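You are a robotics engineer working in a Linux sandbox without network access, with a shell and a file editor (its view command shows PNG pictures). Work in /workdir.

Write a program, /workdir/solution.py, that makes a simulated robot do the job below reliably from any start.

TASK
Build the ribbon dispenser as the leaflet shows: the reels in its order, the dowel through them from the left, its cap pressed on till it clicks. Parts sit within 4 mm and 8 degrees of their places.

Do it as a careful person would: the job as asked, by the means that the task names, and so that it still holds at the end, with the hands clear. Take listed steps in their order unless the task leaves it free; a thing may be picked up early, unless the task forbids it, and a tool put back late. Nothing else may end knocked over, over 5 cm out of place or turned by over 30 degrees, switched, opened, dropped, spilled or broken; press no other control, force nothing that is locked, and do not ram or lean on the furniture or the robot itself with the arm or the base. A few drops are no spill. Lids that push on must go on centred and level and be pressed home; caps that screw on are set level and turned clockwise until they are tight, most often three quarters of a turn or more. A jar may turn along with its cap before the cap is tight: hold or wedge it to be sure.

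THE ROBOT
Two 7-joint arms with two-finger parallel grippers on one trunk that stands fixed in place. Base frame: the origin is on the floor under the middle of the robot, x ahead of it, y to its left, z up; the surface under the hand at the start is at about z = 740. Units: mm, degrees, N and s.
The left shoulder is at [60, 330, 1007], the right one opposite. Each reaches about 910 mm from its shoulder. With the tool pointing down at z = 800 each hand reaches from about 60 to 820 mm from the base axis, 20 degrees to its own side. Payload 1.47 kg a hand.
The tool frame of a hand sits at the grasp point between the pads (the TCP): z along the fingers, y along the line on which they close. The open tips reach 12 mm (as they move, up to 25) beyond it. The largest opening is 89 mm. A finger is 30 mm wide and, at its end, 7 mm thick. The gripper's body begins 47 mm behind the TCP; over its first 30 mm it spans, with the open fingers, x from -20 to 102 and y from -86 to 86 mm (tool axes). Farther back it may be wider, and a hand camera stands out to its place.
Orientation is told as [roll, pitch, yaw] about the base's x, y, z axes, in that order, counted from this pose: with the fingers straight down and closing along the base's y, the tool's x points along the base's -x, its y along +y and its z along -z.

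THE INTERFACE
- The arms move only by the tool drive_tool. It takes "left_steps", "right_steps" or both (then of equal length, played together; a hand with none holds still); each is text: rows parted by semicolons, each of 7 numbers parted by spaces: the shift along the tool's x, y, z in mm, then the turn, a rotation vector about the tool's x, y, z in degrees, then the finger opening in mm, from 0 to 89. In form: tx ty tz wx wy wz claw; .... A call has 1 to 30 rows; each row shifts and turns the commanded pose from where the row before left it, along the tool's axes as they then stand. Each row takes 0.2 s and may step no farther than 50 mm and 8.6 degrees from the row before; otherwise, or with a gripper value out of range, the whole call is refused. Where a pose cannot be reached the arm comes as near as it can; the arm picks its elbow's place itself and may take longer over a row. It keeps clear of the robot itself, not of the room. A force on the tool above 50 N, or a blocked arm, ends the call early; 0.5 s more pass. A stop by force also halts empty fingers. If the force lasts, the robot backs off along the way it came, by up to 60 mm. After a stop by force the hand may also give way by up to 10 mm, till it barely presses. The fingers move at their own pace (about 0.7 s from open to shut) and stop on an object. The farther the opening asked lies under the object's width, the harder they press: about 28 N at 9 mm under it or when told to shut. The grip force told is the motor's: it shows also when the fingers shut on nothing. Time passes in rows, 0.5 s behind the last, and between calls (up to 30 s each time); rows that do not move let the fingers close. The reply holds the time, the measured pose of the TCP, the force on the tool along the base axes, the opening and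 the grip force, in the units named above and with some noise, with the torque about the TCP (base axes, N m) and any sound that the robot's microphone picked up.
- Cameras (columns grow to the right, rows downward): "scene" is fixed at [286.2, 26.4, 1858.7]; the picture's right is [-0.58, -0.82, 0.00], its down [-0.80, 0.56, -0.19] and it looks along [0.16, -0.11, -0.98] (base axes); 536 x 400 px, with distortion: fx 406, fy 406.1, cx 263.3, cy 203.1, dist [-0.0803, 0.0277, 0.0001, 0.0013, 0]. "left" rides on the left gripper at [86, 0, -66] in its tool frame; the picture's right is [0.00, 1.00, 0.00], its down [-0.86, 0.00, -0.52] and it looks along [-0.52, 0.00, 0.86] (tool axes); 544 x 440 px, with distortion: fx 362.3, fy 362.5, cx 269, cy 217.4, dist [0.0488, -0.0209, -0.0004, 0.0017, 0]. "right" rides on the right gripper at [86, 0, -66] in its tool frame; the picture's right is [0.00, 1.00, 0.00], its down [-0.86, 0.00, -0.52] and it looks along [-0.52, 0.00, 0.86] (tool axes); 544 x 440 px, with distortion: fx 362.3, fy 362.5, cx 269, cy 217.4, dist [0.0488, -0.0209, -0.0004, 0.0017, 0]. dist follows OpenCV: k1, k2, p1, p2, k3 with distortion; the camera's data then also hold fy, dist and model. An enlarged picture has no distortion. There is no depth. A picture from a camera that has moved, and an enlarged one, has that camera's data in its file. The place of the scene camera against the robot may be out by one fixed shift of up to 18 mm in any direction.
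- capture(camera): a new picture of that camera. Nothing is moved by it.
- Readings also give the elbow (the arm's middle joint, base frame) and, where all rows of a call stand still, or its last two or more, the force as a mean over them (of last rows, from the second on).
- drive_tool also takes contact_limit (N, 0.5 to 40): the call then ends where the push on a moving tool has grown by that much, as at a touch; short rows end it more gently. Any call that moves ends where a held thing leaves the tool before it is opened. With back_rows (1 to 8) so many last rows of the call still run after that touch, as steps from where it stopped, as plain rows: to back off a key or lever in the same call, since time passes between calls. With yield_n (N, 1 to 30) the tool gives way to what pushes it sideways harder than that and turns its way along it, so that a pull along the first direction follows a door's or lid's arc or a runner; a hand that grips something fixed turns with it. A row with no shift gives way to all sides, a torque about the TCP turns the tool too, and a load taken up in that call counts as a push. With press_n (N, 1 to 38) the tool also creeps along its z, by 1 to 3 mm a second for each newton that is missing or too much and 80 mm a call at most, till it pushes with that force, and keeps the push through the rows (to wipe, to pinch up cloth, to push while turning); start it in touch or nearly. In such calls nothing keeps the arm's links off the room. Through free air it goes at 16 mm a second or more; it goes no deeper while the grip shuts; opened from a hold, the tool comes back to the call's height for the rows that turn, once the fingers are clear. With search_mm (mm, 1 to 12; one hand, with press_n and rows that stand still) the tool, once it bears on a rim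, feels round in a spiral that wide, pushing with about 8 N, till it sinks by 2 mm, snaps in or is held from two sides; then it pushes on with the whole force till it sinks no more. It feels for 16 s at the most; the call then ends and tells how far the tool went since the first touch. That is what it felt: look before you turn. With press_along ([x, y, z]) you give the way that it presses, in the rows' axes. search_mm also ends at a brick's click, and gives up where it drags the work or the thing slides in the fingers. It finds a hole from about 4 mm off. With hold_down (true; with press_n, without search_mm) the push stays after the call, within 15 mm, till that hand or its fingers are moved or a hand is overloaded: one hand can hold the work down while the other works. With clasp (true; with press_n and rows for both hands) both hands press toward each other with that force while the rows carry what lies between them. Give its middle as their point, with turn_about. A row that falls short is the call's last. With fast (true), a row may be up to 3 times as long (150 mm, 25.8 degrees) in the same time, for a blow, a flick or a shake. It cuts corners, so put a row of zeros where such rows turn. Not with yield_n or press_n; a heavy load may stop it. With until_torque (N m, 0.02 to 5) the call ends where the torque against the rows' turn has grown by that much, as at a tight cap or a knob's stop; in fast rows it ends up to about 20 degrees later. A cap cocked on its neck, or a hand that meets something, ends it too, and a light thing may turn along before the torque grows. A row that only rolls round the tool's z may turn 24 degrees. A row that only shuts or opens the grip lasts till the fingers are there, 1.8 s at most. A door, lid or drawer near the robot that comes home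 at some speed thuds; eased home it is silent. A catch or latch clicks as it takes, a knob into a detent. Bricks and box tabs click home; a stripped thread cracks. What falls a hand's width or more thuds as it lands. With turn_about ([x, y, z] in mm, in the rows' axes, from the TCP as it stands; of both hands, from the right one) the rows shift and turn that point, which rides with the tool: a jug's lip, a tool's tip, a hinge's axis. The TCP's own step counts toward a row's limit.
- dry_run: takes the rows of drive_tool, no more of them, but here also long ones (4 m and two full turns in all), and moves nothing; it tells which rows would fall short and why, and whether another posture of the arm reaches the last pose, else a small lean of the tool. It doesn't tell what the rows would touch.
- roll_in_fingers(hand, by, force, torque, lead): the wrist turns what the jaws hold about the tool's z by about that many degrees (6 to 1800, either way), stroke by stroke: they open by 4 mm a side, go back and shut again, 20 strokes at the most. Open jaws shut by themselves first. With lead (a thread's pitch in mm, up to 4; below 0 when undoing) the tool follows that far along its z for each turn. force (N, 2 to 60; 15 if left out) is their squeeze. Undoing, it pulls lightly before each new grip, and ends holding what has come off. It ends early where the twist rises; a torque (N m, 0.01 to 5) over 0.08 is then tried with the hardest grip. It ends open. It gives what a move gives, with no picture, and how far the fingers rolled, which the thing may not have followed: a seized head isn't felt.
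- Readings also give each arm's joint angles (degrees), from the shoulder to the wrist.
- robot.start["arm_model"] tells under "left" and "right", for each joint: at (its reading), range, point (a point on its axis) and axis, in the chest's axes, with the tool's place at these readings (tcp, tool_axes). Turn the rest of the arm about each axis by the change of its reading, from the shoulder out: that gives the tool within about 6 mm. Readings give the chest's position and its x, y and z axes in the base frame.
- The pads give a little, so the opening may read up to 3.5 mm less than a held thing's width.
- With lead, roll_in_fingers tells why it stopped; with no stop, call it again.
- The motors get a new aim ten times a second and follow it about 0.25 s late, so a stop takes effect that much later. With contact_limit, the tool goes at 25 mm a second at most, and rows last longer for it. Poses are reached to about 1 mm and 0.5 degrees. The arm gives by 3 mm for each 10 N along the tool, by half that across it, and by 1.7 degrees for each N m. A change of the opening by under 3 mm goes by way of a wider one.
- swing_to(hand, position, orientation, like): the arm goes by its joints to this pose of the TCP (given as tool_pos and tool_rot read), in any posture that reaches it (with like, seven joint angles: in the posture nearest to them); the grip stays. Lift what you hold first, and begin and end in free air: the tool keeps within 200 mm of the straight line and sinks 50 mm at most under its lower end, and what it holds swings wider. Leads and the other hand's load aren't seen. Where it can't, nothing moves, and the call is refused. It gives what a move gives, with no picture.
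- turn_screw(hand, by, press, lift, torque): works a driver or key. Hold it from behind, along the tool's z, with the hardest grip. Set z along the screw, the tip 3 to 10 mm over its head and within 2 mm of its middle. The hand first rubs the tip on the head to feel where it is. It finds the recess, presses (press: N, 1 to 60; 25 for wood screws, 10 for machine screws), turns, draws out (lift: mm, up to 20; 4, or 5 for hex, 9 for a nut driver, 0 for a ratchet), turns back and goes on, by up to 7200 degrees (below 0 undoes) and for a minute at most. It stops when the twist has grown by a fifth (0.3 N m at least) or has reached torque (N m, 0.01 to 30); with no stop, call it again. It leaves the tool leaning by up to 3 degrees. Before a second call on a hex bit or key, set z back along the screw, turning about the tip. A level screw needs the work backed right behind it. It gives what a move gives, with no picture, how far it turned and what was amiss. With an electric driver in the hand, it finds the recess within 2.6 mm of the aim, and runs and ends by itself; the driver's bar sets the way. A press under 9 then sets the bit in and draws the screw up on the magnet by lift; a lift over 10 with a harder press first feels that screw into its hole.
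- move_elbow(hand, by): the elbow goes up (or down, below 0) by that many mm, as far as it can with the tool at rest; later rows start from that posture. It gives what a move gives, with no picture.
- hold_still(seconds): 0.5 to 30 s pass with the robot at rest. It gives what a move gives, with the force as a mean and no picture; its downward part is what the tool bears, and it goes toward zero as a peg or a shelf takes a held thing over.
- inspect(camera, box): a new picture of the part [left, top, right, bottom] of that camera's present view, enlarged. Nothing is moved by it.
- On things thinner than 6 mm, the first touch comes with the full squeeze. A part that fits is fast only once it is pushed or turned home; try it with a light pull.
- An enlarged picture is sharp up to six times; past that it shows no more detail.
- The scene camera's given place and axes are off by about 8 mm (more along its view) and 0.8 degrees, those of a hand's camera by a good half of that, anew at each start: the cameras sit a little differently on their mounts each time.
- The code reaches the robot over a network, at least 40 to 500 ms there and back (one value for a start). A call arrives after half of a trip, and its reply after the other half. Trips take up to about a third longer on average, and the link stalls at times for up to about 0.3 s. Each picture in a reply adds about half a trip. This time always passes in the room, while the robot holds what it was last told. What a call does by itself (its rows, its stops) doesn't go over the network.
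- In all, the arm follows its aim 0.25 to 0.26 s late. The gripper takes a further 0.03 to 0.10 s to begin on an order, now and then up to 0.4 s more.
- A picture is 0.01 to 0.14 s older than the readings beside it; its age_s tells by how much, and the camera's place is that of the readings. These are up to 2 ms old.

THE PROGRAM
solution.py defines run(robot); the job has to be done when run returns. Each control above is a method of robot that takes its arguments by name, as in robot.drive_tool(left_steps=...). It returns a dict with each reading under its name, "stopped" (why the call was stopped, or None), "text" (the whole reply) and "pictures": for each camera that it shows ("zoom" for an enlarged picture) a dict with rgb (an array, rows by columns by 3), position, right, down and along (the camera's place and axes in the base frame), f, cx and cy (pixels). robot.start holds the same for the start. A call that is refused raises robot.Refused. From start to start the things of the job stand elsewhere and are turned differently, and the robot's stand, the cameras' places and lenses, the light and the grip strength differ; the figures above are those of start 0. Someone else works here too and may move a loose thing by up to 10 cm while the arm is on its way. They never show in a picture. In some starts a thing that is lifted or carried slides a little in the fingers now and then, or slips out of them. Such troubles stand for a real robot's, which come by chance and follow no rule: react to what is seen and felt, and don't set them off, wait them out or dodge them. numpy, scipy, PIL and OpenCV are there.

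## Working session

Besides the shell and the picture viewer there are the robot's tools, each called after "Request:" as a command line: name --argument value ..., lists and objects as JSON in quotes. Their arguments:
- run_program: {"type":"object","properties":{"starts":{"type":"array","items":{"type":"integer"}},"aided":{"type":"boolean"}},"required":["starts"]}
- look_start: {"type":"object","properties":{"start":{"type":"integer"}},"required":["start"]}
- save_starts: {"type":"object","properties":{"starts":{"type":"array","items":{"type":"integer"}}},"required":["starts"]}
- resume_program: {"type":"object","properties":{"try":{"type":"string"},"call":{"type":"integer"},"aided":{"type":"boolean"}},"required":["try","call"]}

Start 0 reads:
t: 0.0
left_tool_pos: [409.0, 526.7, 1085.9]
left_tool_rot: [0.0, 0.0, 0.0]
left_wrist_force: [-0.6, -0.3, -0.1]
left_moment: [0.0, 0.03, -0.03]
left_finger_gap: 88.7
left_finger_force: 0.1
left_joint angles: [-28.1, -15.1, -1.1, 113.1, -0.3, 82.0, 150.9]
left_elbow: [37.8, 317.0, 1303.2]
right_tool_pos: [384.2, -258.0, 1061.9]
right_tool_rot: [0.0, 0.0, 0.0]
right_wrist_force: [0.2, -0.1, 0.2]
right_moment: [0.02, 0.0, 0.03]
right_finger_gap: 89.0
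right_finger_force: 0.1
right_joint angles: [73.1, -43.5, -41.7, 126.6, -27.3, 88.8, -139.2]
right_elbow: [41.8, -505.0, 1247.2]
chest position: [0.1, -0.1, 1006.9]
chest axes: [[1.0, 0.0004, 0.0], [-0.0004, 1.0, 0.0], [0.0, 0.0, 1.0]]
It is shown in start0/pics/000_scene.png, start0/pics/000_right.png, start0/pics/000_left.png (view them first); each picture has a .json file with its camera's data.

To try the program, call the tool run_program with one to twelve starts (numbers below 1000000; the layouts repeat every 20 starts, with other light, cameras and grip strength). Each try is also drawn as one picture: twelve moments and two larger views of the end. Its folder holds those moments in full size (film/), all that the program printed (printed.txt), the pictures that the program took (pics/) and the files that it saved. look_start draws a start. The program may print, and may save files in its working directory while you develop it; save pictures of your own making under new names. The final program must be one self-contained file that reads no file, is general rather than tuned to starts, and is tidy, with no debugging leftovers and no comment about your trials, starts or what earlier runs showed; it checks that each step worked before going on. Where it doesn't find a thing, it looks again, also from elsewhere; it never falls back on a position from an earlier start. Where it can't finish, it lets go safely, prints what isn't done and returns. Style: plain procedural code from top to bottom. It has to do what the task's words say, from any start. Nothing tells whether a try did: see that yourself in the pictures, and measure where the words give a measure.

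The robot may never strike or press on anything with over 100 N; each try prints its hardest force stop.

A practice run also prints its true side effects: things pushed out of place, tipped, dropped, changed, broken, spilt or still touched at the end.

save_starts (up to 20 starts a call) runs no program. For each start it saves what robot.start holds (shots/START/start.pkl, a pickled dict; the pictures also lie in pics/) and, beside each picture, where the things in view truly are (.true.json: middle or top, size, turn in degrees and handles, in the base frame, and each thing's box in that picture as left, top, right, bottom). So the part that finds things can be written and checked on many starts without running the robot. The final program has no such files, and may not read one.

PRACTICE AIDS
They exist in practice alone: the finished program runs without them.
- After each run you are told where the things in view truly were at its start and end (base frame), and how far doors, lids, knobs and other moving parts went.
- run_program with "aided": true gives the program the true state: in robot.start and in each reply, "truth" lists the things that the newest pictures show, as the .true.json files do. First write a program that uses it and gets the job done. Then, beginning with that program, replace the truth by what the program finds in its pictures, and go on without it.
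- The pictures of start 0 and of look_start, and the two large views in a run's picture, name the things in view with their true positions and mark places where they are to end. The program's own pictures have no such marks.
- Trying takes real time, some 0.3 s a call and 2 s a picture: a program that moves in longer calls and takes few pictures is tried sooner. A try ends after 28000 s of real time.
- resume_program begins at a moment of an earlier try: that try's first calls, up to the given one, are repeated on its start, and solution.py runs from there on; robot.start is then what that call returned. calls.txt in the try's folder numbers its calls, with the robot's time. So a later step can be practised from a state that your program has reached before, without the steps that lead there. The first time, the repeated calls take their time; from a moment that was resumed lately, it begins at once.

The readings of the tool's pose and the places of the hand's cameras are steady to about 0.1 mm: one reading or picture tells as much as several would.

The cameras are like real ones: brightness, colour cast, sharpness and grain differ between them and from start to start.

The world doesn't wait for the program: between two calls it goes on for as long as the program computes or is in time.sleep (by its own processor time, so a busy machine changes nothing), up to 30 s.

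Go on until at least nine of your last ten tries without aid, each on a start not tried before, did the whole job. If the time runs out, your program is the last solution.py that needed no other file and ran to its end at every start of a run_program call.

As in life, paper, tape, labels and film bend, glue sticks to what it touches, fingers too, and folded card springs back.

```bash
cd /workdir; ls -laR . | head -50; cat start0/pics/*.json; nproc; python3 --version
```

```text
.:
total 16
drwxr-xr-x  4 agent agent 4096 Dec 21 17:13 .
drwxr-xr-x 22 root  root  4096 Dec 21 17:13 ..
drwxr-xr-x  2 agent agent 4096 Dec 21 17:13 pics
drwxr-xr-x  3 agent agent 4096 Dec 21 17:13 start0

./pics:
total 8
drwxr-xr-x 2 agent agent 4096 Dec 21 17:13 .
drwxr-xr-x 4 agent agent 4096 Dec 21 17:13 ..

./start0:
total 12
drwxr-xr-x 3 agent agent 4096 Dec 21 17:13 .
drwxr-xr-x 4 agent agent 4096 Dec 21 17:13 ..
drwxr-xr-x 2 agent agent 4096 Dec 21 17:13 pics

./start0/pics:
total 864
drwxr-xr-x 2 agent agent   4096 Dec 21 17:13 .
drwxr-xr-x 3 agent agent   4096 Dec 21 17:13 ..
-rw-r--r-- 1 agent agent    274 Jan  1  1970 000_left.json
-rw-r--r-- 1 agent agent 247766 Jan  1  1970 000_left.png
-rw-r--r-- 1 agent agent    272 Jan  1  1970 000_right.json
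-rw-r--r-- 1 agent agent 293679 Jan  1  1970 000_right.png
-rw-r--r-- 1 agent agent    270 Jan  1  1970 000_scene.json
-rw-r--r-- 1 agent agent 316394 Jan  1  1970 000_scene.png
{"position": [321.6, 526.3, 1151.8], "right": [-0.0002, 1.0, -0.0017], "down": [0.8553, 0.0011, 0.5181], "along": [0.5181, -0.0014, -0.8553], "f": 362.3, "cx": 269.0, "cy": 217.4, "fy": 362.5, "dist": [0.0488, -0.0209, -0.0004, 0.0017, 0], "model": "radial", "age_s": 0.032}{"position": [297.9, -257.8, 1127.9], "right": [-0.0003, 1.0, -0.0025], "down": [0.855, 0.0016, 0.5187], "along": [0.5187, -0.002, -0.855], "f": 362.3, "cx": 269.0, "cy": 217.4, "fy": 362.5, "dist": [0.0488, -0.0209, -0.0004, 0.0017, 0], "model": "radial", "age_s": 0.038}{"position": [286.2, 26.4, 1858.7], "right": [-0.5752, -0.818, 0.0], "down": [-0.803, 0.5647, -0.1907], "along": [0.156, -0.1097, -0.9816], "f": 406.0, "cx": 263.3, "cy": 203.1, "fy": 406.1, "dist": [-0.0803, 0.0277, 0.0001, 0.0013, 0], "model": "radial", "age_s": 0.09}2
Python 3.13.15
```

View /workdir/start0/pics/000_scene.png

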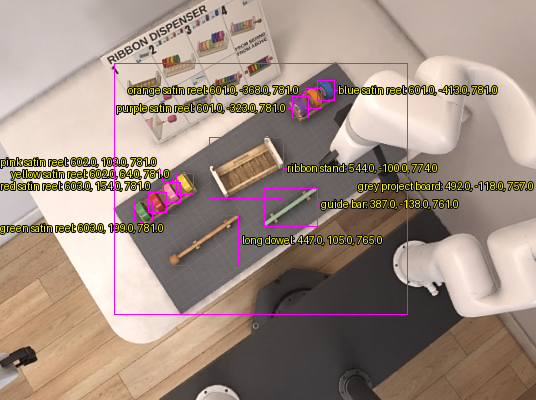

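View /workdir/start0/pics/000_right.png

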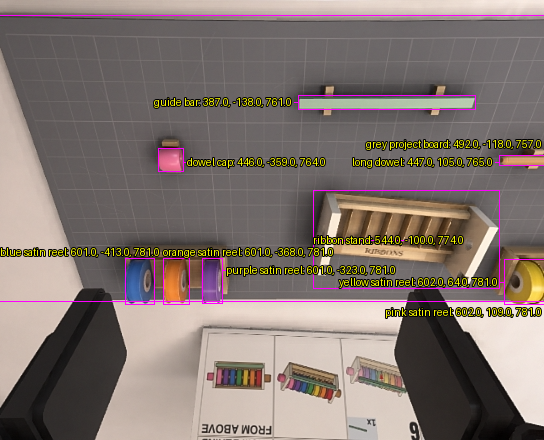

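View /workdir/start0/pics/000_left.png

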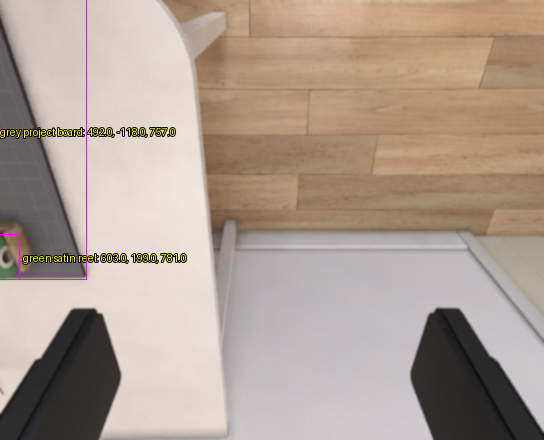

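Request:
save_starts --starts '[0,1,2,3,4,5,6,7,8,9,10,11,12,13,14,15,16,17,18,19]'

```text
shots/0: start.pkl, pics/000_scene.true.json, pics/000_right.true.json, pics/000_left.true.json
shots/1: start.pkl, pics/000_scene.true.json, pics/000_right.true.json, pics/000_left.true.json
shots/2: start.pkl, pics/000_scene.true.json, pics/000_right.true.json, pics/000_left.true.json
shots/3: start.pkl, pics/000_scene.true.json, pics/000_right.true.json, pics/000_left.true.json
shots/4: start.pkl, pics/000_scene.true.json, pics/000_right.true.json, pics/000_left.true.json
shots/5: start.pkl, pics/000_scene.true.json, pics/000_right.true.json, pics/000_left.true.json
shots/6: start.pkl, pics/000_scene.true.json, pics/000_right.true.json, pics/000_left.true.json
shots/7: start.pkl, pics/000_scene.true.json, pics/000_right.true.json, pics/000_left.true.json
shots/8: start.pkl, pics/000_scene.true.json, pics/000_right.true.json, pics/000_left.true.json
shots/9: start.pkl, pics/000_scene.true.json, pics/000_right.true.json, pics/000_left.true.json
shots/10: start.pkl, pics/000_scene.true.json, pics/000_right.true.json, pics/000_left.true.json
shots/11: start.pkl, pics/000_scene.true.json, pics/000_right.true.json, pics/000_left.true.json
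shots/12: start.pkl, pics/000_scene.true.json, pics/000_right.true.json, pics/000_left.true.json
shots/13: start.pkl, pics/000_scene.true.json, pics/000_right.true.json, pics/000_left.true.json
shots/14: start.pkl, pics/000_scene.true.json, pics/000_right.true.json, pics/000_left.true.json
shots/15: start.pkl, pics/000_scene.true.json, pics/000_right.true.json, pics/000_left.true.json
shots/16: start.pkl, pics/000_scene.true.json, pics/000_right.true.json, pics/000_left.true.json
shots/17: start.pkl, pics/000_scene.true.json, pics/000_right.true.json, pics/000_left.true.json
shots/18: start.pkl, pics/000_scene.true.json, pics/000_right.true.json, pics/000_left.true.json
shots/19: start.pkl, pics/000_scene.true.json, pics/000_right.true.json, pics/000_left.true.json
```

Request:
look_start --start 1

```text
t: 0.0
left_tool_pos: [380.7, 91.5, 1075.1]
left_tool_rot: [0.0, 0.0, 0.0]
left_wrist_force: [0.6, 0.3, -0.5]
left_moment: [-0.01, -0.01, -0.03]
left_finger_gap: 88.8
left_finger_force: 0.0
left_joint angles: [49.9, -15.7, -11.3, 115.1, -3.1, 80.4, -140.5]
left_elbow: [50.7, 361.2, 1303.5]
right_tool_pos: [391.1, -247.0, 1088.5]
right_tool_rot: [0.0, 0.0, 0.1]
right_wrist_force: [-0.3, -0.8, 0.1]
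right_moment: [0.02, 0.01, 0.01]
right_finger_gap: 88.6
right_finger_force: 0.1
right_joint angles: [75.8, -40.6, -41.7, 120.7, -25.6, 91.7, -139.1]
right_elbow: [55.9, -493.9, 1256.1]
chest position: [0.1, 0.1, 1007.1]
chest axes: [[1.0, 0.0004, 0.0], [-0.0004, 1.0, 0.0], [0.0, 0.0, 1.0]]
pictures: runs/002_start1/pics/000_scene.png, runs/002_start1/pics/000_right.png, runs/002_start1/pics/000_left.png
```

```bash
cd /workdir; ls shots/0 shots/0/pics; cat shots/0/pics/*.true.json; python3 -c "
import pickle
d=pickle.load(open('shots/0/start.pkl','rb'))
for k,v in d.items():
    if k=='pictures':
        for c,p in v.items(): print(c,{a:(b if a!='rgb' else b.shape) for a,b in p.items()})
    else: print(k,repr(v))
"
```

```text
shots/0:
pics
start.pkl

shots/0/pics:
000_left.json
000_left.png
000_left.true.json
000_right.json
000_right.png
000_right.true.json
000_scene.json
000_scene.png
000_scene.true.json
{"time_s": 0.0, "things": [{"name": "ribbon stand", "centre": [544.0, -100.0, 774.0], "size": [182.0, 86.0, 52.0], "yaw": 84.0, "tilt": 0, "foot_top_z": [748.0, 800.0]}, {"name": "red satin reel", "centre": [603.0, 154.0, 781.0], "size": [55.0, 55.0, 18.0], "yaw": -175.0, "tilt": 90, "foot_top_z": [754.0, 809.0]}, {"name": "orange satin reel", "centre": [601.0, -368.0, 781.0], "size": [55.0, 55.0, 18.0], "yaw": -175.0, "tilt": 90, "foot_top_z": [754.0, 809.0]}, {"name": "yellow satin reel", "centre": [602.0, 64.0, 781.0], "size": [55.0, 55.0, 18.0], "yaw": -175.0, "tilt": 90, "foot_top_z": [754.0, 809.0]}, {"name": "green satin reel", "centre": [603.0, 199.0, 781.0], "size": [55.0, 55.0, 18.0], "yaw": -175.0, "tilt": 90, "foot_top_z": [754.0, 809.0], "box": [-8, 234, 19, 279]}, {"name": "blue satin reel", "centre": [601.0, -413.0, 781.0], "size": [55.0, 55.0, 18.0],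 "yaw": -175.0, "tilt": 90, "foot_top_z": [754.0, 809.0]}, {"name": "purple satin reel", "centre": [601.0, -323.0, 781.0], "size": [55.0, 55.0, 18.0], "yaw": -175.0, "tilt": 90, "foot_top_z": [754.0, 809.0]}, {"name": "pink satin reel", "centre": [602.0, 109.0, 781.0], "size": [55.0, 55.0, 18.0], "yaw": -175.0, "tilt": 90, "foot_top_z": [754.0, 809.0]}, {"name": "long dowel", "centre": [447.0, 105.0, 765.0], "size": [24.0, 24.0, 218.0], "yaw": -86.0, "tilt": 90, "foot_top_z": [753.0, 777.0]}, {"name": "guide bar", "centre": [387.0, -138.0, 761.0], "size": [172.0, 10.0, 10.0], "yaw": -90.0, "tilt": 0, "foot_top_z": [756.0, 766.0]}, {"name": "dowel cap", "centre": [446.0, -359.0, 764.0], "size": [24.0, 24.0, 22.0], "yaw": -90.0, "tilt": 88, "foot_top_z": [751.0, 776.0]}, {"name": "grey project board", "centre": [492.0, -118.0, 757.0], "size": [780.0, 350.0, 34.0], "yaw": -90.0, "tilt": 0, "foot_top_z": [740.0, 774.0], "box": [-10, -10, 86, 279]}]}{"time_s": 0.0, "things": [{"name": "ribbon stand", "centre": [544.0, -100.0, 774.0], "size": [182.0, 86.0, 52.0], "yaw": 84.0, "tilt": 0, "foot_top_z": [748.0, 800.0], "box": [313, 190, 499, 288]}, {"name": "red satin reel", "centre": [603.0, 154.0, 781.0], "size": [55.0, 55.0, 18.0], "yaw": -175.0, "tilt": 90, "foot_top_z": [754.0, 809.0]}, {"name": "orange satin reel", "centre": [601.0, -368.0, 781.0], "size": [55.0, 55.0, 18.0], "yaw": -175.0, "tilt": 90, "foot_top_z": [754.0, 809.0], "box": [163, 258, 189, 304]}, {"name": "yellow satin reel", "centre": [602.0, 64.0, 781.0], "size": [55.0, 55.0, 18.0], "yaw": -175.0, "tilt": 90, "foot_top_z": [754.0, 809.0], "box": [504, 259, 548, 304]}, {"name": "green satin reel", "centre": [603.0, 199.0, 781.0], "size": [55.0, 55.0, 18.0], "yaw": -175.0, "tilt": 90, "foot_top_z": [754.0, 809.0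]}, {"name": "blue satin reel", "centre": [601.0, -413.0, 781.0], "size": [55.0, 55.0, 18.0], "yaw": -175.0, "tilt": 90, "foot_top_z": [754.0, 809.0], "box": [125, 258, 154, 304]}, {"name": "purple satin reel", "centre": [601.0, -323.0, 781.0], "size": [55.0, 55.0, 18.0], "yaw": -175.0, "tilt": 90, "foot_top_z": [754.0, 809.0], "box": [202, 258, 222, 303]}, {"name": "pink satin reel", "centre": [602.0, 109.0, 781.0], "size": [55.0, 55.0, 18.0], "yaw": -175.0, "tilt": 90, "foot_top_z": [754.0, 809.0], "box": [544, 265, 548, 302]}, {"name": "long dowel", "centre": [447.0, 105.0, 765.0], "size": [24.0, 24.0, 218.0], "yaw": -86.0, "tilt": 90, "foot_top_z": [753.0, 777.0], "box": [499, 155, 548, 165]}, {"name": "guide bar", "centre": [387.0, -138.0, 761.0], "size": [172.0, 10.0, 10.0], "yaw": -90.0, "tilt": 0, "foot_top_z": [756.0, 766.0], "box": [298, 95, 475, 109]}, {"name": "dowel cap", "centre": [446.0, -359.0, 764.0], "size": [24.0, 24.0, 22.0], "yaw": -90.0, "tilt": 88, "foot_top_z": [751.0, 776.0], "box": [158, 148, 183, 171]}, {"name": "grey project board", "centre": [492.0, -118.0, 757.0], "size": [780.0, 350.0, 34.0], "yaw": -90.0, "tilt": 0, "foot_top_z": [740.0, 774.0], "box": [-10, 15, 550, 301]}]}{"time_s": 0.0, "things": [{"name": "ribbon stand", "centre": [544.0, -100.0, 774.0], "size": [182.0, 86.0, 52.0], "yaw": 84.0, "tilt": 0, "foot_top_z": [748.0, 800.0], "box": [209, 137, 283, 198]}, {"name": "red satin reel", "centre": [603.0, 154.0, 781.0], "size": [55.0, 55.0, 18.0], "yaw": -175.0, "tilt": 90, "foot_top_z": [754.0, 809.0], "box": [148, 192, 166, 212]}, {"name": "orange satin reel", "centre": [601.0, -368.0, 781.0], "size": [55.0, 55.0, 18.0], "yaw": -175.0, "tilt": 90, "foot_top_z": [754.0, 809.0], "box": [305, 88, 321, 108]}, {"name": "yellow satin reel",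 "centre": [602.0, 64.0, 781.0], "size": [55.0, 55.0, 18.0], "yaw": -175.0, "tilt": 90, "foot_top_z": [754.0, 809.0], "box": [176, 173, 193, 194]}, {"name": "green satin reel", "centre": [603.0, 199.0, 781.0], "size": [55.0, 55.0, 18.0], "yaw": -175.0, "tilt": 90, "foot_top_z": [754.0, 809.0], "box": [134, 201, 152, 221]}, {"name": "blue satin reel", "centre": [601.0, -413.0, 781.0], "size": [55.0, 55.0, 18.0], "yaw": -175.0, "tilt": 90, "foot_top_z": [754.0, 809.0], "box": [317, 80, 334, 100]}, {"name": "purple satin reel", "centre": [601.0, -323.0, 781.0], "size": [55.0, 55.0, 18.0], "yaw": -175.0, "tilt": 90, "foot_top_z": [754.0, 809.0], "box": [292, 96, 308, 117]}, {"name": "pink satin reel", "centre": [602.0, 109.0, 781.0], "size": [55.0, 55.0, 18.0], "yaw": -175.0, "tilt": 90, "foot_top_z": [754.0, 809.0], "box": [163, 182, 180, 202]}, {"name": "long dowel", "centre": [447.0, 105.0, 765.0], "size": [24.0, 24.0, 218.0], "yaw": -86.0, "tilt": 90, "foot_top_z": [753.0, 777.0], "box": [169, 215, 238, 265]}, {"name": "guide bar", "centre": [387.0, -138.0, 761.0], "size": [172.0, 10.0, 10.0], "yaw": -90.0, "tilt": 0, "foot_top_z": [756.0, 766.0], "box": [264, 188, 317, 226]}, {"name": "dowel cap", "centre": [446.0, -359.0, 764.0], "size": [24.0, 24.0, 22.0], "yaw": -90.0, "tilt": 88, "foot_top_z": [751.0, 776.0]}, {"name": "grey project board", "centre": [492.0, -118.0, 757.0], "size": [780.0, 350.0, 34.0], "yaw": -90.0, "tilt": 0, "foot_top_z": [740.0, 774.0], "box": [114, 63, 407, 314]}]}stopped None
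text 't: 0.0\nleft_tool_pos: [409.0, 526.7, 1085.9]\nleft_tool_rot: [0.0, 0.0, 0.0]\nleft_wrist_force: [-0.6, -0.3, -0.1]\nleft_moment: [0.0, 0.03, -0.03]\nleft_finger_gap: 88.7\nleft_finger_force: 0.1\nleft_joint angles: [-28.1, -15.1, -1.1, 113.1, -0.3, 82.0, 150.9]\nleft_elbow: [37.8, 317.0, 1303.2]\nright_tool_pos: [384.2, -258.0, 1061.9]\nright_tool_rot: [0.0, 0.0, 0.0]\nright_wrist_force: [0.2, -0.1, 0.2]\nright_moment: [0.02, 0.0, 0.03]\nright_finger_gap: 89.0\nright_finger_force: 0.1\nright_joint angles: [73.1, -43.5, -41.7, 126.6, -27.3, 88.8, -139.2]\nright_elbow: [41.8, -505.0, 1247.2]\nchest position: [0.1, -0.1, 1006.9]\nchest axes: [[1.0, 0.0004, 0.0], [-0.0004, 1.0, 0.0], [0.0, 0.0, 1.0]]'
t 0.0
left_tool_pos [409.0, 526.7, 1085.9]
left_tool_rot [0.0, 0.0, 0.0]
left_wrist_force [-0.6, -0.3, -0.1]
left_moment [0.0, 0.03, -0.03]
left_finger_gap 88.7
left_finger_force 0.1
left_joint angles [-28.1, -15.1, -1.1, 113.1, -0.3, 82.0, 150.9]
left_elbow [37.8, 317.0, 1303.2]
right_tool_pos [384.2, -258.0, 1061.9]
right_tool_rot [0.0, 0.0, 0.0]
right_wrist_force [0.2, -0.1, 0.2]
right_moment [0.02, 0.0, 0.03]
right_finger_gap 89.0
right_finger_force 0.1
right_joint angles [73.1, -43.5, -41.7, 126.6, -27.3, 88.8, -139.2]
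right_elbow [41.8, -505.0, 1247.2]
chest position [0.1, -0.1, 1006.9]
chest axes [[1.0, 0.0004, 0.0], [-0.0004, 1.0, 0.0], [0.0, 0.0, 1.0]]
scene {'position': array([ 286.2,   26.4, 1858.7]), 'right': array([-0.5752, -0.818 ,  0.    ]), 'down': array([-0.803 ,  0.5647, -0.1907]), 'along': array([ 0.156 , -0.1097, -0.9816]), 'f': 406.0, 'cx': 263.3, 'cy': 203.1, 'fy': 406.1, 'dist': array([-0.0803,  0.0277,  0.0001,  0.0013,  0.    ]), 'model': 'radial', 'age_s': 0.09, 'rgb': (400, 536, 3)}
right {'position': array([ 297.9, -257.8, 1127.9]), 'right': array([-3.0e-04,  1.0e+00, -2.5e-03]), 'down': array([0.855 , 0.0016, 0.5187]), 'along': array([ 0.5187, -0.002 , -0.855 ]), 'f': 362.3, 'cx': 269.0, 'cy': 217.4, 'fy': 362.5, 'dist': array([ 0.0488, -0.0209, -0.0004,  0.0017,  0.    ]), 'model': 'radial', 'age_s': 0.038, 'rgb': (440, 544, 3)}
left {'position': array([ 321.6,  526.3, 1151.8]), 'right': array([-2.0e-04,  1.0e+00, -1.7e-03]), 'down': array([0.8553, 0.0011, 0.5181]), 'along': array([ 0.5181, -0.0014, -0.8553]), 'f': 362.3, 'cx': 269.0, 'cy': 217.4, 'fy': 362.5, 'dist': array([ 0.0488, -0.0209, -0.0004,  0.0017,  0.    ]), 'model': 'radial', 'age_s': 0.032, 'rgb': (440, 544, 3)}
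arm_model {'left': {'at': [-28.09, -15.07, -1.08, 113.07, -0.28, 81.99, 150.9], 'range': [[-175.0, 175.0], [-116.0, 118.0], [-175.0, 175.0], [-3.0, 181.0], [-175.0, 175.0], [-95.0, 178.0], [-175.0, 175.0]], 'point': [[60.0, 330.0, 0.0], [60.0, 330.0, 0.0], [-7.2, 294.1, 282.9], [37.0, 318.9, 296.6], [342.7, 489.4, 325.6], [342.7, 489.4, 325.6], [409.1, 526.3, 228.6]], 'axis': [[0.0, 0.0, -1.0], [-0.4709, 0.8822, 0.0], [0.2294, 0.1224, -0.9656], [-0.4868, 0.8735, -0.0049], [-0.8653, -0.4815, 0.1393], [-0.4862, 0.8738, 0.0], [0.0, 0.0, 1.0]], 'slides': [False, False, False, False, False, False, False], 'tcp': [409.1, 526.3, 78.8], 'tool_axes': [[-1.0, 0.0001, 0.0], [0.0001, 1.0, 0.0], [0.0, 0.0, -1.0]]}, 'right': {'at': [73.1, -43.47, -41.67, 126.62, -27.28, 88.82, -139.18], 'range': [[-175.0, 175.0], [-116.0, 118.0], [-175.0, 175.0], [-3.0, 181.0], [-175.0, 175.0], [-95.0, 178.0], [-175.0, 175.0]], 'point': [[60.0, -330.0, 0.0], [60.0, -330.0, 0.0], [1.4, -522.9, 212.6], [43.1, -505.8, 239.6], [326.4, -307.8, 301.5], [326.4, -307.8, 301.5], [383.9, -258.1, 204.6]], 'axis': [[0.0, 0.0, 1.0], [-0.9568, 0.2907, 0.0], [-0.2, -0.6583, 0.7257], [-0.5744, 0.6788, 0.4575], [0.7564, 0.6538, -0.0203], [-0.6539, 0.7566, -0.0008], [0.0007, -0.0005, -1.0]], 'slides': [False, False, False, False, False, False, False], 'tcp': [384.0, -258.2, 54.8], 'tool_axes': [[-1.0, -0.0002, -0.0007], [-0.0002, 1.0, -0.0005], [0.0007, -0.0005, -1.0]]}}
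```

View /workdir/runs/002_start1/pics/000_scene.png

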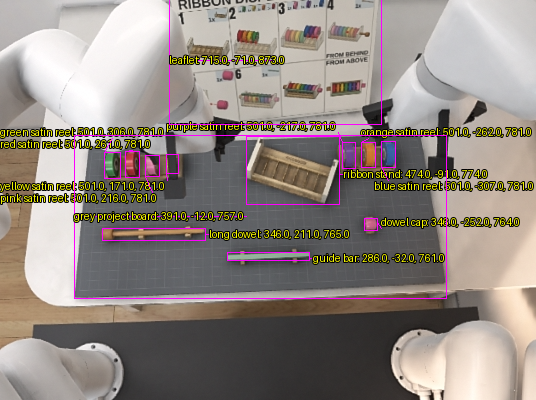

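```bash
cd /workdir; cat > survey.py <<'E'
import json,pickle,numpy as np
from PIL import Image
for s in range(20):
    t=json.load(open(f'shots/{s}/pics/000_scene.true.json'))['things']
    d=pickle.load(open(f'shots/{s}/start.pkl','rb'))
    print('---',s,d['left_tool_pos'],d['right_tool_pos'],d['pictures']['scene']['position'],d['pictures']['scene']['f'],d['pictures']['scene']['rgb'].shape, d['pictures']['left']['f'],d['pictures']['left']['rgb'].shape)
    for x in t: print('   ',x['name'],x['centre'],x['size'],x['yaw'],x['tilt'],x['foot_top_z'])
for k in range(0,20,6):
    ims=[Image.open(f'shots/{s}/pics/000_scene.png') for s in range(k,min(20,k+6))]
    M=Image.new('RGB',(640*3,480*2))
    for i,im in enumerate(ims): M.paste(im,(640*(i%3),480*(i//3)))
    M.save(f'pics/m{k}.png')
E
python3 survey.py > survey.txt; head -80 survey.txt; grep -E '^---|stand|board|leaflet' survey.txt
```

```text
--- 0 [409.0, 526.7, 1085.9] [384.2, -258.0, 1061.9] [ 286.2   26.4 1858.7] 406.0 (400, 536, 3) 362.3 (440, 544, 3)
    ribbon stand [544.0, -100.0, 774.0] [182.0, 86.0, 52.0] 84.0 0 [748.0, 800.0]
    red satin reel [603.0, 154.0, 781.0] [55.0, 55.0, 18.0] -175.0 90 [754.0, 809.0]
    orange satin reel [601.0, -368.0, 781.0] [55.0, 55.0, 18.0] -175.0 90 [754.0, 809.0]
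    yellow satin reel [602.0, 64.0, 781.0] [55.0, 55.0, 18.0] -175.0 90 [754.0, 809.0]
    green satin reel [603.0, 199.0, 781.0] [55.0, 55.0, 18.0] -175.0 90 [754.0, 809.0]
    blue satin reel [601.0, -413.0, 781.0] [55.0, 55.0, 18.0] -175.0 90 [754.0, 809.0]
    purple satin reel [601.0, -323.0, 781.0] [55.0, 55.0, 18.0] -175.0 90 [754.0, 809.0]
    pink satin reel [602.0, 109.0, 781.0] [55.0, 55.0, 18.0] -175.0 90 [754.0, 809.0]
    long dowel [447.0, 105.0, 765.0] [24.0, 24.0, 218.0] -86.0 90 [753.0, 777.0]
    guide bar [387.0, -138.0, 761.0] [172.0, 10.0, 10.0] -90.0 0 [756.0, 766.0]
    dowel cap [446.0, -359.0, 764.0] [24.0, 24.0, 22.0] -90.0 88 [751.0, 776.0]
    grey project board [492.0, -118.0, 757.0] [780.0, 350.0, 34.0] -90.0 0 [740.0, 774.0]
--- 1 [380.7, 91.5, 1075.1] [391.1, -247.0, 1088.5] [  80.7  -10.  1694.1] 455.3 (400, 536, 3) 362.3 (440, 544, 3)
    ribbon stand [474.0, -91.0, 774.0] [182.0, 86.0, 52.0] 68.0 0 [748.0, 800.0]
    red satin reel [501.0, 261.0, 781.0] [55.0, 55.0, 18.0] -180.0 90 [754.0, 809.0]
    orange satin reel [501.0, -262.0, 781.0] [55.0, 55.0, 18.0] -180.0 90 [754.0, 809.0]
    yellow satin reel [501.0, 171.0, 781.0] [55.0, 55.0, 18.0] -180.0 90 [754.0, 809.0]
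    green satin reel [501.0, 306.0, 781.0] [55.0, 55.0, 18.0] -180.0 90 [754.0, 809.0]
    blue satin reel [501.0, -307.0, 781.0] [55.0, 55.0, 18.0] -180.0 90 [754.0, 809.0]
    purple satin reel [501.0, -217.0, 781.0] [55.0, 55.0, 18.0] -180.0 90 [754.0, 809.0]
    pink satin reel [501.0, 216.0, 781.0] [55.0, 55.0, 18.0] -180.0 90 [754.0, 809.0]
    long dowel [346.0, 211.0, 765.0] [24.0, 24.0, 218.0] -86.0 90 [753.0, 777.0]
    guide bar [286.0, -32.0, 761.0] [172.0, 10.0, 10.0] -90.0 0 [756.0, 766.0]
    dowel cap [346.0, -252.0, 764.0] [24.0, 24.0, 22.0] -90.0 88 [751.0, 776.0]
    grey project board [391.0, -12.0, 757.0] [780.0, 350.0, 34.0] -90.0 0 [740.0, 774.0]
    leaflet [715.0, -71.0, 873.0] [420.0, 193.0, 265.0] -85.0 0 [740.0, 1005.0]
--- 2 [496.6, 605.1, 1016.5] [498.7, -277.6, 1015.6] [ 314.4   89.  1859.4] 410.1 (400, 536, 3) 362.3 (440, 544, 3)
    ribbon stand [621.0, -157.0, 774.0] [182.0, 86.0, 52.0] -72.0 0 [748.0, 800.0]
    red satin reel [659.0, 199.0, 781.0] [55.0, 55.0, 18.0] -179.0 90 [754.0, 809.0]
    orange satin reel [666.0, -323.0, 781.0] [55.0, 55.0, 18.0] -179.0 90 [754.0, 809.0]
    yellow satin reel [661.0, 109.0, 781.0] [55.0, 55.0, 18.0] -179.0 90 [754.0, 809.0]
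    green satin reel [659.0, 244.0, 781.0] [55.0, 55.0, 18.0] -179.0 90 [754.0, 809.0]
    blue satin reel [666.0, -368.0, 781.0] [55.0, 55.0, 18.0] -179.0 90 [754.0, 809.0]
    purple satin reel [665.0, -278.0, 781.0] [55.0, 55.0, 18.0] -179.0 90 [754.0, 809.0]
    pink satin reel [660.0, 154.0, 781.0] [55.0, 55.0, 18.0] -179.0 90 [754.0, 809.0]
    long dowel [505.0, 148.0, 765.0] [24.0, 24.0, 218.0] -85.0 90 [753.0, 777.0]
    guide bar [448.0, -96.0, 761.0] [172.0, 10.0, 10.0] -89.0 0 [756.0, 766.0]
    dowel cap [511.0, -316.0, 764.0] [24.0, 24.0, 22.0] -89.0 88 [751.0, 776.0]
    grey project board [553.0, -75.0, 757.0] [780.0, 350.0, 34.0] -89.0 0 [740.0, 774.0]
--- 3 [388.4, 559.1, 1075.6] [420.1, -260.7, 1086.0] [ 326.2  220.  1844.4] 420.8 (400, 536, 3) 362.3 (440, 544, 3)
    ribbon stand [652.0, -63.0, 774.0] [182.0, 86.0, 52.0] -152.0 0 [748.0, 800.0]
    red satin reel [713.0, 193.0, 781.0] [55.0, 55.0, 18.0] -175.0 90 [754.0, 809.0]
    orange satin reel [715.0, -329.0, 781.0] [55.0, 55.0, 18.0] -175.0 90 [754.0, 809.0]
    yellow satin reel [713.0, 103.0, 781.0] [55.0, 55.0, 18.0] -175.0 90 [754.0, 809.0]
    green satin reel [712.0, 238.0, 781.0] [55.0, 55.0, 18.0] -175.0 90 [754.0, 809.0]
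    blue satin reel [715.0, -374.0, 781.0] [55.0, 55.0, 18.0] -175.0 90 [754.0, 809.0]
    purple satin reel [715.0, -284.0, 781.0] [55.0, 55.0, 18.0] -175.0 90 [754.0, 809.0]
    pink satin reel [713.0, 148.0, 781.0] [55.0, 55.0, 18.0] -175.0 90 [754.0, 809.0]
    long dowel [558.0, 143.0, 765.0] [24.0, 24.0, 218.0] -85.0 90 [753.0, 777.0]
    guide bar [499.0, -100.0, 761.0] [172.0, 10.0, 10.0] -90.0 0 [756.0, 766.0]
    dowel cap [560.0, -320.0, 764.0] [24.0, 24.0, 22.0] -90.0 88 [751.0, 776.0]
    grey project board [604.0, -80.0, 757.0] [780.0, 350.0, 34.0] -90.0 0 [740.0, 774.0]
--- 4 [454.1, 663.2, 1081.0] [398.1, -236.4, 1081.8] [ 368.   127.4 1853.5] 392.7 (400, 536, 3) 362.3 (440, 544, 3)
    ribbon stand [592.0, -76.0, 774.0] [182.0, 86.0, 52.0] -91.0 0 [748.0, 800.0]
    red satin reel [708.0, 284.0, 781.0] [55.0, 55.0, 18.0] 179.0 90 [754.0, 809.0]
    orange satin reel [703.0, -238.0, 781.0] [55.0, 55.0, 18.0] 179.0 90 [754.0, 809.0]
    yellow satin reel [707.0, 194.0, 781.0] [55.0, 55.0, 18.0] 179.0 90 [754.0, 809.0]
    green satin reel [708.0, 329.0, 781.0] [55.0, 55.0, 18.0] 179.0 90 [754.0, 809.0]
    blue satin reel [702.0, -283.0, 781.0] [55.0, 55.0, 18.0] 179.0 90 [754.0, 809.0]
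    purple satin reel [703.0, -193.0, 781.0] [55.0, 55.0, 18.0] 179.0 90 [754.0, 809.0]
    pink satin reel [707.0, 239.0, 781.0] [55.0, 55.0, 18.0] 179.0 90 [754.0, 809.0]
    long dowel [552.0, 236.0, 765.0] [24.0, 24.0, 218.0] -86.0 90 [753.0, 777.0]
    guide bar [490.0, -6.0, 761.0] [172.0, 10.0, 10.0] -91.0 0 [756.0, 766.0]
    dowel cap [548.0, -227.0, 764.0] [24.0, 24.0, 22.0] -91.0 88 [751.0, 776.0]
--- 5 [488.9, 617.3, 1003.4] [394.6, -242.0, 1107.6] [ 187.7  154.3 1840.1] 462.0 (400, 536, 3) 362.3 (440, 544, 3)
    ribbon stand [564.0, -156.0, 774.0] [182.0, 86.0, 52.0] 87.0 0 [748.0, 800.0]
    red satin reel [659.0, 227.0, 781.0] [55.0, 55.0, 18.0] 179.0 90 [754.0, 809.0]
    orange satin reel [661.0, -295.0, 781.0] [55.0, 55.0, 18.0] 179.0 90 [754.0, 809.0]
    yellow satin reel [660.0, 137.0, 781.0] [55.0, 55.0, 18.0] 179.0 90 [754.0, 809.0]
    green satin reel [659.0, 272.0, 781.0] [55.0, 55.0, 18.0] 179.0 90 [754.0, 809.0]
    blue satin reel [661.0, -340.0, 781.0] [55.0, 55.0, 18.0] 179.0 90 [754.0, 809.0]
    purple satin reel [661.0, -250.0, 781.0] [55.0, 55.0, 18.0] 179.0 90 [754.0, 809.0]
    pink satin reel [659.0, 182.0, 781.0] [55.0, 55.0, 18.0] 179.0 90 [754.0, 809.0]
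    long dowel [504.0, 177.0, 765.0] [24.0, 24.0, 218.0] -85.0 90 [753.0, 777.0]
    guide bar [445.0, -66.0, 761.0] [172.0, 10.0, 10.0] -90.0 0 [756.0, 766.0]
    dowel cap [506.0, -287.0, 764.0] [24.0, 24.0, 22.0] -90.0 88 [751.0, 776.0]
    grey project board [550.0, -46.0, 757.0] [780.0, 350.0, 34.0] -90.0 0 [740.0, 774.0]
--- 6 [388.4, 559.3, 1103.0] [374.7, -271.6, 1073.6] [ 222.8  934.1 1206.3] 493.9 (400, 536, 3) 362.3 (440, 544, 3)
    ribbon stand [682.0, -158.0, 774.0] [182.0, 86.0, 52.0] 4.0 0 [748.0, 800.0]
--- 0 [409.0, 526.7, 1085.9] [384.2, -258.0, 1061.9] [ 286.2   26.4 1858.7] 406.0 (400, 536, 3) 362.3 (440, 544, 3)
    ribbon stand [544.0, -100.0, 774.0] [182.0, 86.0, 52.0] 84.0 0 [748.0, 800.0]
    grey project board [492.0, -118.0, 757.0] [780.0, 350.0, 34.0] -90.0 0 [740.0, 774.0]
--- 1 [380.7, 91.5, 1075.1] [391.1, -247.0, 1088.5] [  80.7  -10.  1694.1] 455.3 (400, 536, 3) 362.3 (440, 544, 3)
    ribbon stand [474.0, -91.0, 774.0] [182.0, 86.0, 52.0] 68.0 0 [748.0, 800.0]
    grey project board [391.0, -12.0, 757.0] [780.0, 350.0, 34.0] -90.0 0 [740.0, 774.0]
    leaflet [715.0, -71.0, 873.0] [420.0, 193.0, 265.0] -85.0 0 [740.0, 1005.0]
--- 2 [496.6, 605.1, 1016.5] [498.7, -277.6, 1015.6] [ 314.4   89.  1859.4] 410.1 (400, 536, 3) 362.3 (440, 544, 3)
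    ribbon stand [621.0, -157.0, 774.0] [182.0, 86.0, 52.0] -72.0 0 [748.0, 800.0]
    grey project board [553.0, -75.0, 757.0] [780.0, 350.0, 34.0] -89.0 0 [740.0, 774.0]
--- 3 [388.4, 559.1, 1075.6] [420.1, -260.7, 1086.0] [ 326.2  220.  1844.4] 420.8 (400, 536, 3) 362.3 (440, 544, 3)
    ribbon stand [652.0, -63.0, 774.0] [182.0, 86.0, 52.0] -152.0 0 [748.0, 800.0]
    grey project board [604.0, -80.0, 757.0] [780.0, 350.0, 34.0] -90.0 0 [740.0, 774.0]
--- 4 [454.1, 663.2, 1081.0] [398.1, -236.4, 1081.8] [ 368.   127.4 1853.5] 392.7 (400, 536, 3) 362.3 (440, 544, 3)
    ribbon stand [592.0, -76.0, 774.0] [182.0, 86.0, 52.0] -91.0 0 [748.0, 800.0]
--- 5 [488.9, 617.3, 1003.4] [394.6, -242.0, 1107.6] [ 187.7  154.3 1840.1] 462.0 (400, 536, 3) 362.3 (440, 544, 3)
    ribbon stand [564.0, -156.0, 774.0] [182.0, 86.0, 52.0] 87.0 0 [748.0, 800.0]
    grey project board [550.0, -46.0, 757.0] [780.0, 350.0, 34.0] -90.0 0 [740.0, 774.0]
--- 6 [388.4, 559.3, 1103.0] [374.7, -271.6, 1073.6] [ 222.8  934.1 1206.3] 493.9 (400, 536, 3) 362.3 (440, 544, 3)
    ribbon stand [682.0, -158.0, 774.0] [182.0, 86.0, 52.0] 4.0 0 [748.0, 800.0]
--- 7 [383.3, 80.1, 1091.1] [398.1, -378.7, 1063.8] [  66.4  -36.9 1679.5] 420.6 (400, 536, 3) 362.3 (440, 544, 3)
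    ribbon stand [461.0, -131.0, 774.0] [182.0, 86.0, 52.0] 87.0 0 [748.0, 800.0]
    grey project board [399.0, -104.0, 757.0] [780.0, 350.0, 34.0] -89.0 0 [740.0, 774.0]
--- 8 [488.9, 214.7, 997.2] [397.1, -237.8, 1076.4] [ 272.7  -79.9 1709.9] 441.6 (400, 536, 3) 362.3 (440, 544, 3)
    ribbon stand [540.0, -34.0, 774.0] [182.0, 86.0, 52.0] 91.0 0 [748.0, 800.0]
    grey project board [541.0, -11.0, 757.0] [780.0, 350.0, 34.0] -90.0 0 [740.0, 774.0]
    leaflet [881.0, 76.0, 873.0] [420.0, 193.0, 265.0] -97.0 0 [740.0, 1005.0]
--- 9 [445.7, 124.8, 1051.6] [410.8, -332.7, 1107.0] [ 365.3  -24.4 1791.2] 367.9 (400, 536, 3) 362.3 (440, 544, 3)
    ribbon stand [620.0, -44.0, 774.0] [182.0, 86.0, 52.0] -93.0 0 [748.0, 800.0]
    grey project board [495.0, -112.0, 757.0] [780.0, 350.0, 34.0] -89.0 0 [740.0, 774.0]
--- 10 [458.5, 658.3, 1097.4] [415.5, -203.6, 1070.5] [ -90.2  772.7 1423.9] 493.9 (400, 536, 3) 362.3 (440, 544, 3)
    ribbon stand [664.0, -49.0, 774.0] [182.0, 86.0, 52.0] -83.0 0 [748.0, 800.0]
    grey project board [543.0, -8.0, 757.0] [780.0, 350.0, 34.0] -90.0 0 [740.0, 774.0]
--- 11 [438.4, 147.9, 1028.0] [410.5, -213.8, 1043.0] [ 334.1 -319.5 1697.8] 444.3 (400, 536, 3) 362.3 (440, 544, 3)
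    ribbon stand [517.0, 8.0, 774.0] [182.0, 86.0, 52.0] 76.0 0 [748.0, 800.0]
    grey project board [448.0, -23.0, 757.0] [780.0, 350.0, 34.0] -89.0 0 [740.0, 774.0]
--- 12 [443.3, 132.6, 999.4] [423.2, -187.4, 1066.4] [ 105.8   -9.7 1672.8] 472.0 (400, 536, 3) 362.3 (440, 544, 3)
    ribbon stand [495.0, -106.0, 774.0] [182.0, 86.0, 52.0] -171.0 0 [748.0, 800.0]
    grey project board [447.0, 0.0, 757.0] [780.0, 350.0, 34.0] -90.0 0 [740.0, 774.0]
    leaflet [786.0, -14.0, 873.0] [420.0, 193.0, 265.0] -86.0 0 [740.0, 1005.0]
--- 13 [459.6, 52.1, 1010.7] [435.5, -309.1, 1017.6] [ 187.8  261.6 2066.1] 493.9 (400, 536, 3) 362.3 (440, 544, 3)
    ribbon stand [524.0, -163.0, 774.0] [182.0, 86.0, 52.0] 163.0 0 [748.0, 800.0]
    grey project board [448.0, -81.0, 757.0] [780.0, 350.0, 34.0] -90.0 0 [740.0, 774.0]
    leaflet [829.0, 22.0, 873.0] [420.0, 193.0, 265.0] -105.0 0 [740.0, 1005.0]
--- 14 [462.7, 8.0, 1011.5] [430.1, -378.9, 1070.8] [ 175.4  965.2 1248.8] 493.9 (400, 536, 3) 362.3 (440, 544, 3)
    ribbon stand [529.0, -182.0, 774.0] [182.0, 86.0, 52.0] 66.0 0 [748.0, 800.0]
    grey project board [448.0, -162.0, 757.0] [780.0, 350.0, 34.0] -91.0 0 [740.0, 774.0]
    leaflet [823.0, -184.0, 873.0] [420.0, 193.0, 265.0] -101.0 0 [740.0, 1005.0]
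--- 15 [446.6, 121.4, 1040.2] [378.8, -265.5, 1087.7] [ 217.7  322.3 2046.6] 493.9 (400, 536, 3) 362.3 (440, 544, 3)
    ribbon stand [519.0, -76.0, 774.0] [182.0, 86.0, 52.0] 77.0 0 [748.0, 800.0]
    grey project board [495.0, -31.0, 757.0] [780.0, 350.0, 34.0] -90.0 0 [740.0, 774.0]
--- 16 [410.5, 523.7, 1076.8] [219.8, -576.6, 1067.1] [ 164.3  166.2 1921.1] 481.9 (400, 536, 3) 362.3 (440, 544, 3)
    ribbon stand [596.0, -166.0, 774.0] [182.0, 86.0, 52.0] 37.0 0 [748.0, 800.0]
--- 17 [374.7, 113.4, 1080.6] [411.2, -212.5, 1034.8] [ 150.6  609.  1438.7] 484.2 (400, 536, 3) 362.3 (440, 544, 3)
    ribbon stand [490.0, 44.0, 774.0] [182.0, 86.0, 52.0] -100.0 0 [748.0, 800.0]
    grey project board [446.0, -18.0, 757.0] [780.0, 350.0, 34.0] -91.0 0 [740.0, 774.0]
--- 18 [391.2, 247.3, 1107.1] [448.9, -112.5, 1043.4] [ -69.3 1226.1 1153.1] 493.9 (400, 536, 3) 362.3 (440, 544, 3)
    ribbon stand [521.0, 186.0, 774.0] [182.0, 86.0, 52.0] -96.0 0 [748.0, 800.0]
    leaflet [762.0, -70.0, 873.0] [420.0, 193.0, 265.0] -87.0 0 [740.0, 1005.0]
    grey project board [447.0, 126.0, 757.0] [780.0, 350.0, 34.0] -91.0 0 [740.0, 774.0]
--- 19 [382.1, 86.5, 1090.4] [400.7, -231.7, 1051.2] [ -25.8  587.  1333. ] 493.9 (400, 536, 3) 362.3 (440, 544, 3)
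    ribbon stand [488.0, -2.0, 774.0] [182.0, 86.0, 52.0] 105.0 0 [748.0, 800.0]
    grey project board [398.0, -56.0, 757.0] [780.0, 350.0, 34.0] -91.0 0 [740.0, 774.0]
    leaflet [722.0, -175.0, 873.0] [420.0, 193.0, 265.0] -85.0 0 [740.0, 1005.0]
```

View /workdir/pics/m0.png

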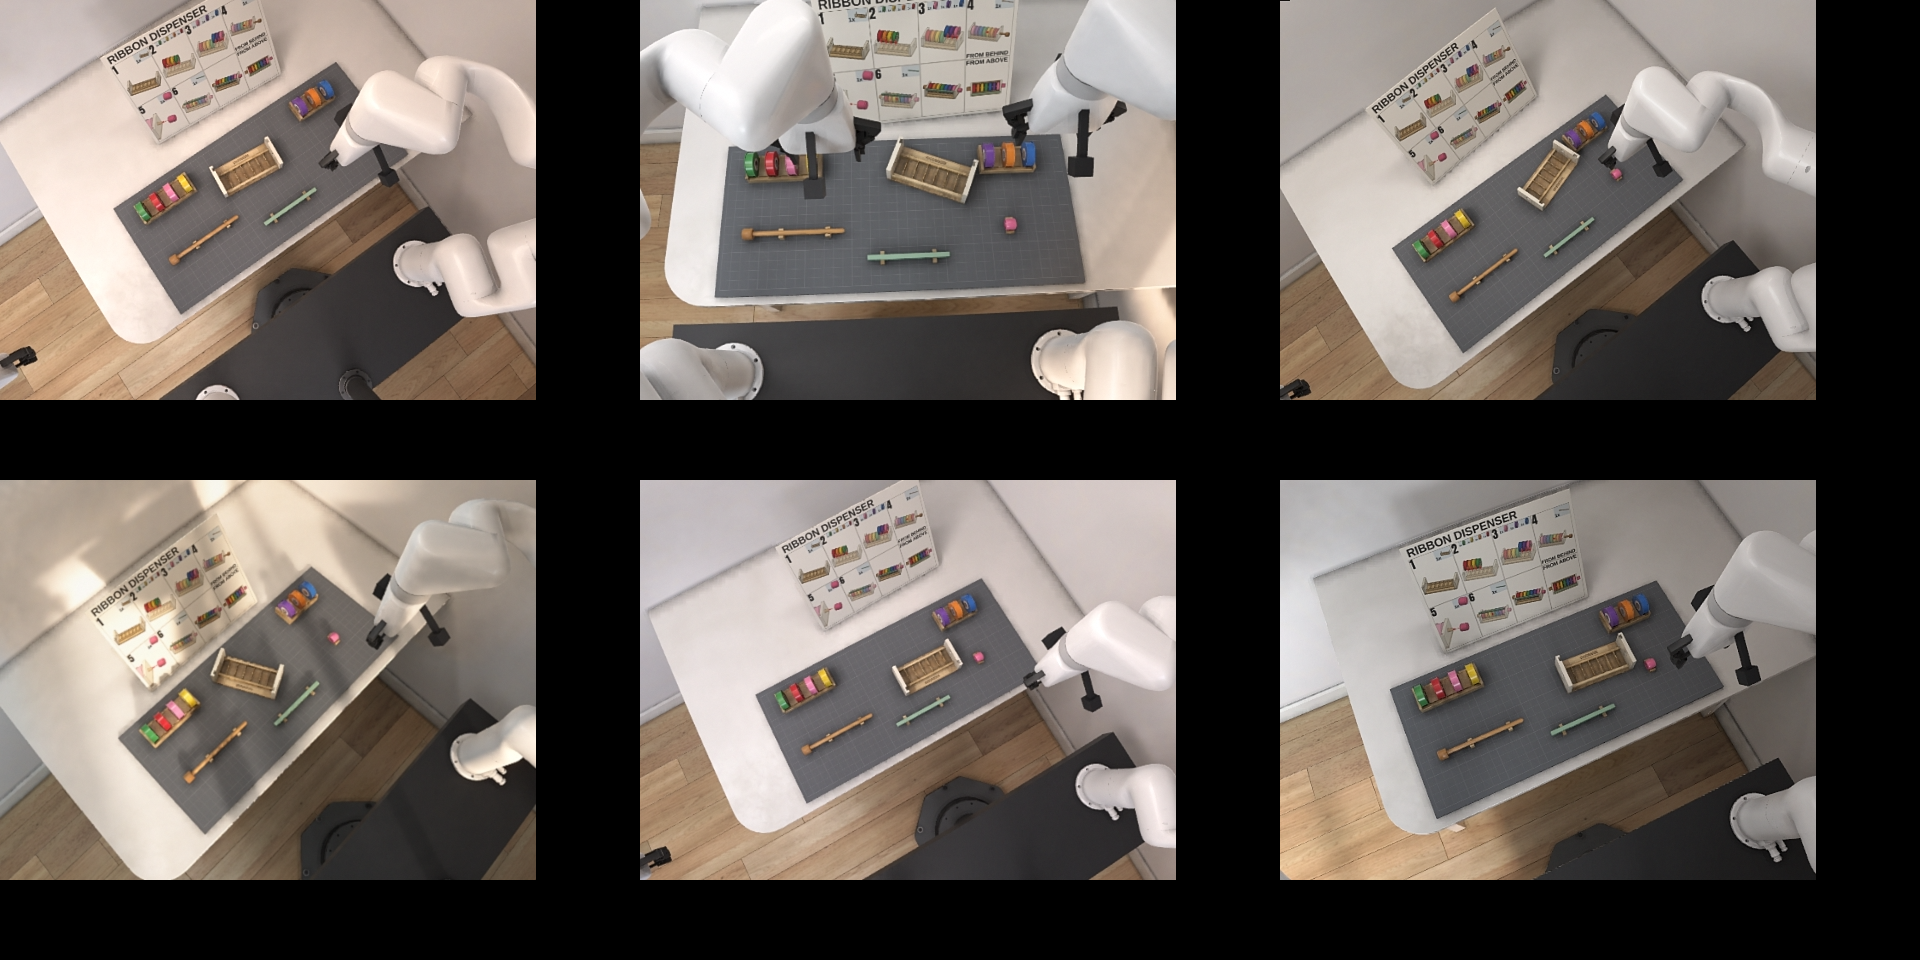

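```bash
cd /workdir; cat > lib0.py <<'E'
import numpy as np, cv2, json
from scipy.spatial.transform import Rotation as Rot
from PIL import Image
R0=np.diag([-1.,1.,-1.])
def rpy(r): return Rot.from_euler('xyz',r,degrees=True).as_matrix()@R0
class S: pass
st=S()
def upd(r):
    st.r=r
    return r
def pose(h): return np.array(st.r[h+'_tool_pos'],float), rpy(st.r[h+'_tool_rot'])
def rows_to(p0,Ra,p1,Rb,g,step=45,astep=8):
    rv=Rot.from_matrix(Ra.T@Rb).as_rotvec(degrees=True)
    n=int(max(1,np.ceil(np.linalg.norm(p1-p0)/step),np.ceil(np.linalg.norm(rv)/astep)))
    rows=[];R=Ra.copy();d=(p1-p0)/n;dR=Rot.from_rotvec(rv/n,degrees=True).as_matrix()
    for i in range(n):
        rows.append([*(R.T@d),*(rv/n),g]);R=R@dR
    return rows
def txt(rows): return '; '.join(' '.join('%.3f'%v for v in r) for r in rows)
def goto(robot,h,p,R,g,**k):
    p0,Ra=pose(h)
    rows=rows_to(p0,Ra,np.array(p,float),R,g)
    while rows:
        r=upd(robot.drive_tool(**{h+'_steps':txt(rows[:30])},**k));rows=rows[30:]
    print(h,r[h+'_tool_pos'],r[h+'_tool_rot'],r['stopped'],r[h+'_joint angles'])
    return r
E
cat lib0.py > solution.py; cat >> solution.py <<'E'
def run(robot):
    upd(robot.start)
    print([a for a in dir(robot) if not a.startswith('_')])
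    r=robot.inspect(camera='scene',box=[165,0,385,130]); print(r['text']); print(r.keys(), {k:v for k,v in r['pictures']['zoom'].items() if k!='rgb'}, r['pictures']['zoom']['rgb'].shape)
    r=goto(robot,'right',[500,-80,1000],rpy([0,-30,0]),89); print(r['text']); print(r.keys(), r.get('pictures',{}).keys())
    r=robot.capture(camera='right')
    for b in ([0,0,272,220],[272,0,544,220],[0,110,272,330],[272,110,544,330]):
        robot.inspect(camera='right',box=b)
E
```

```text
(no output)
```

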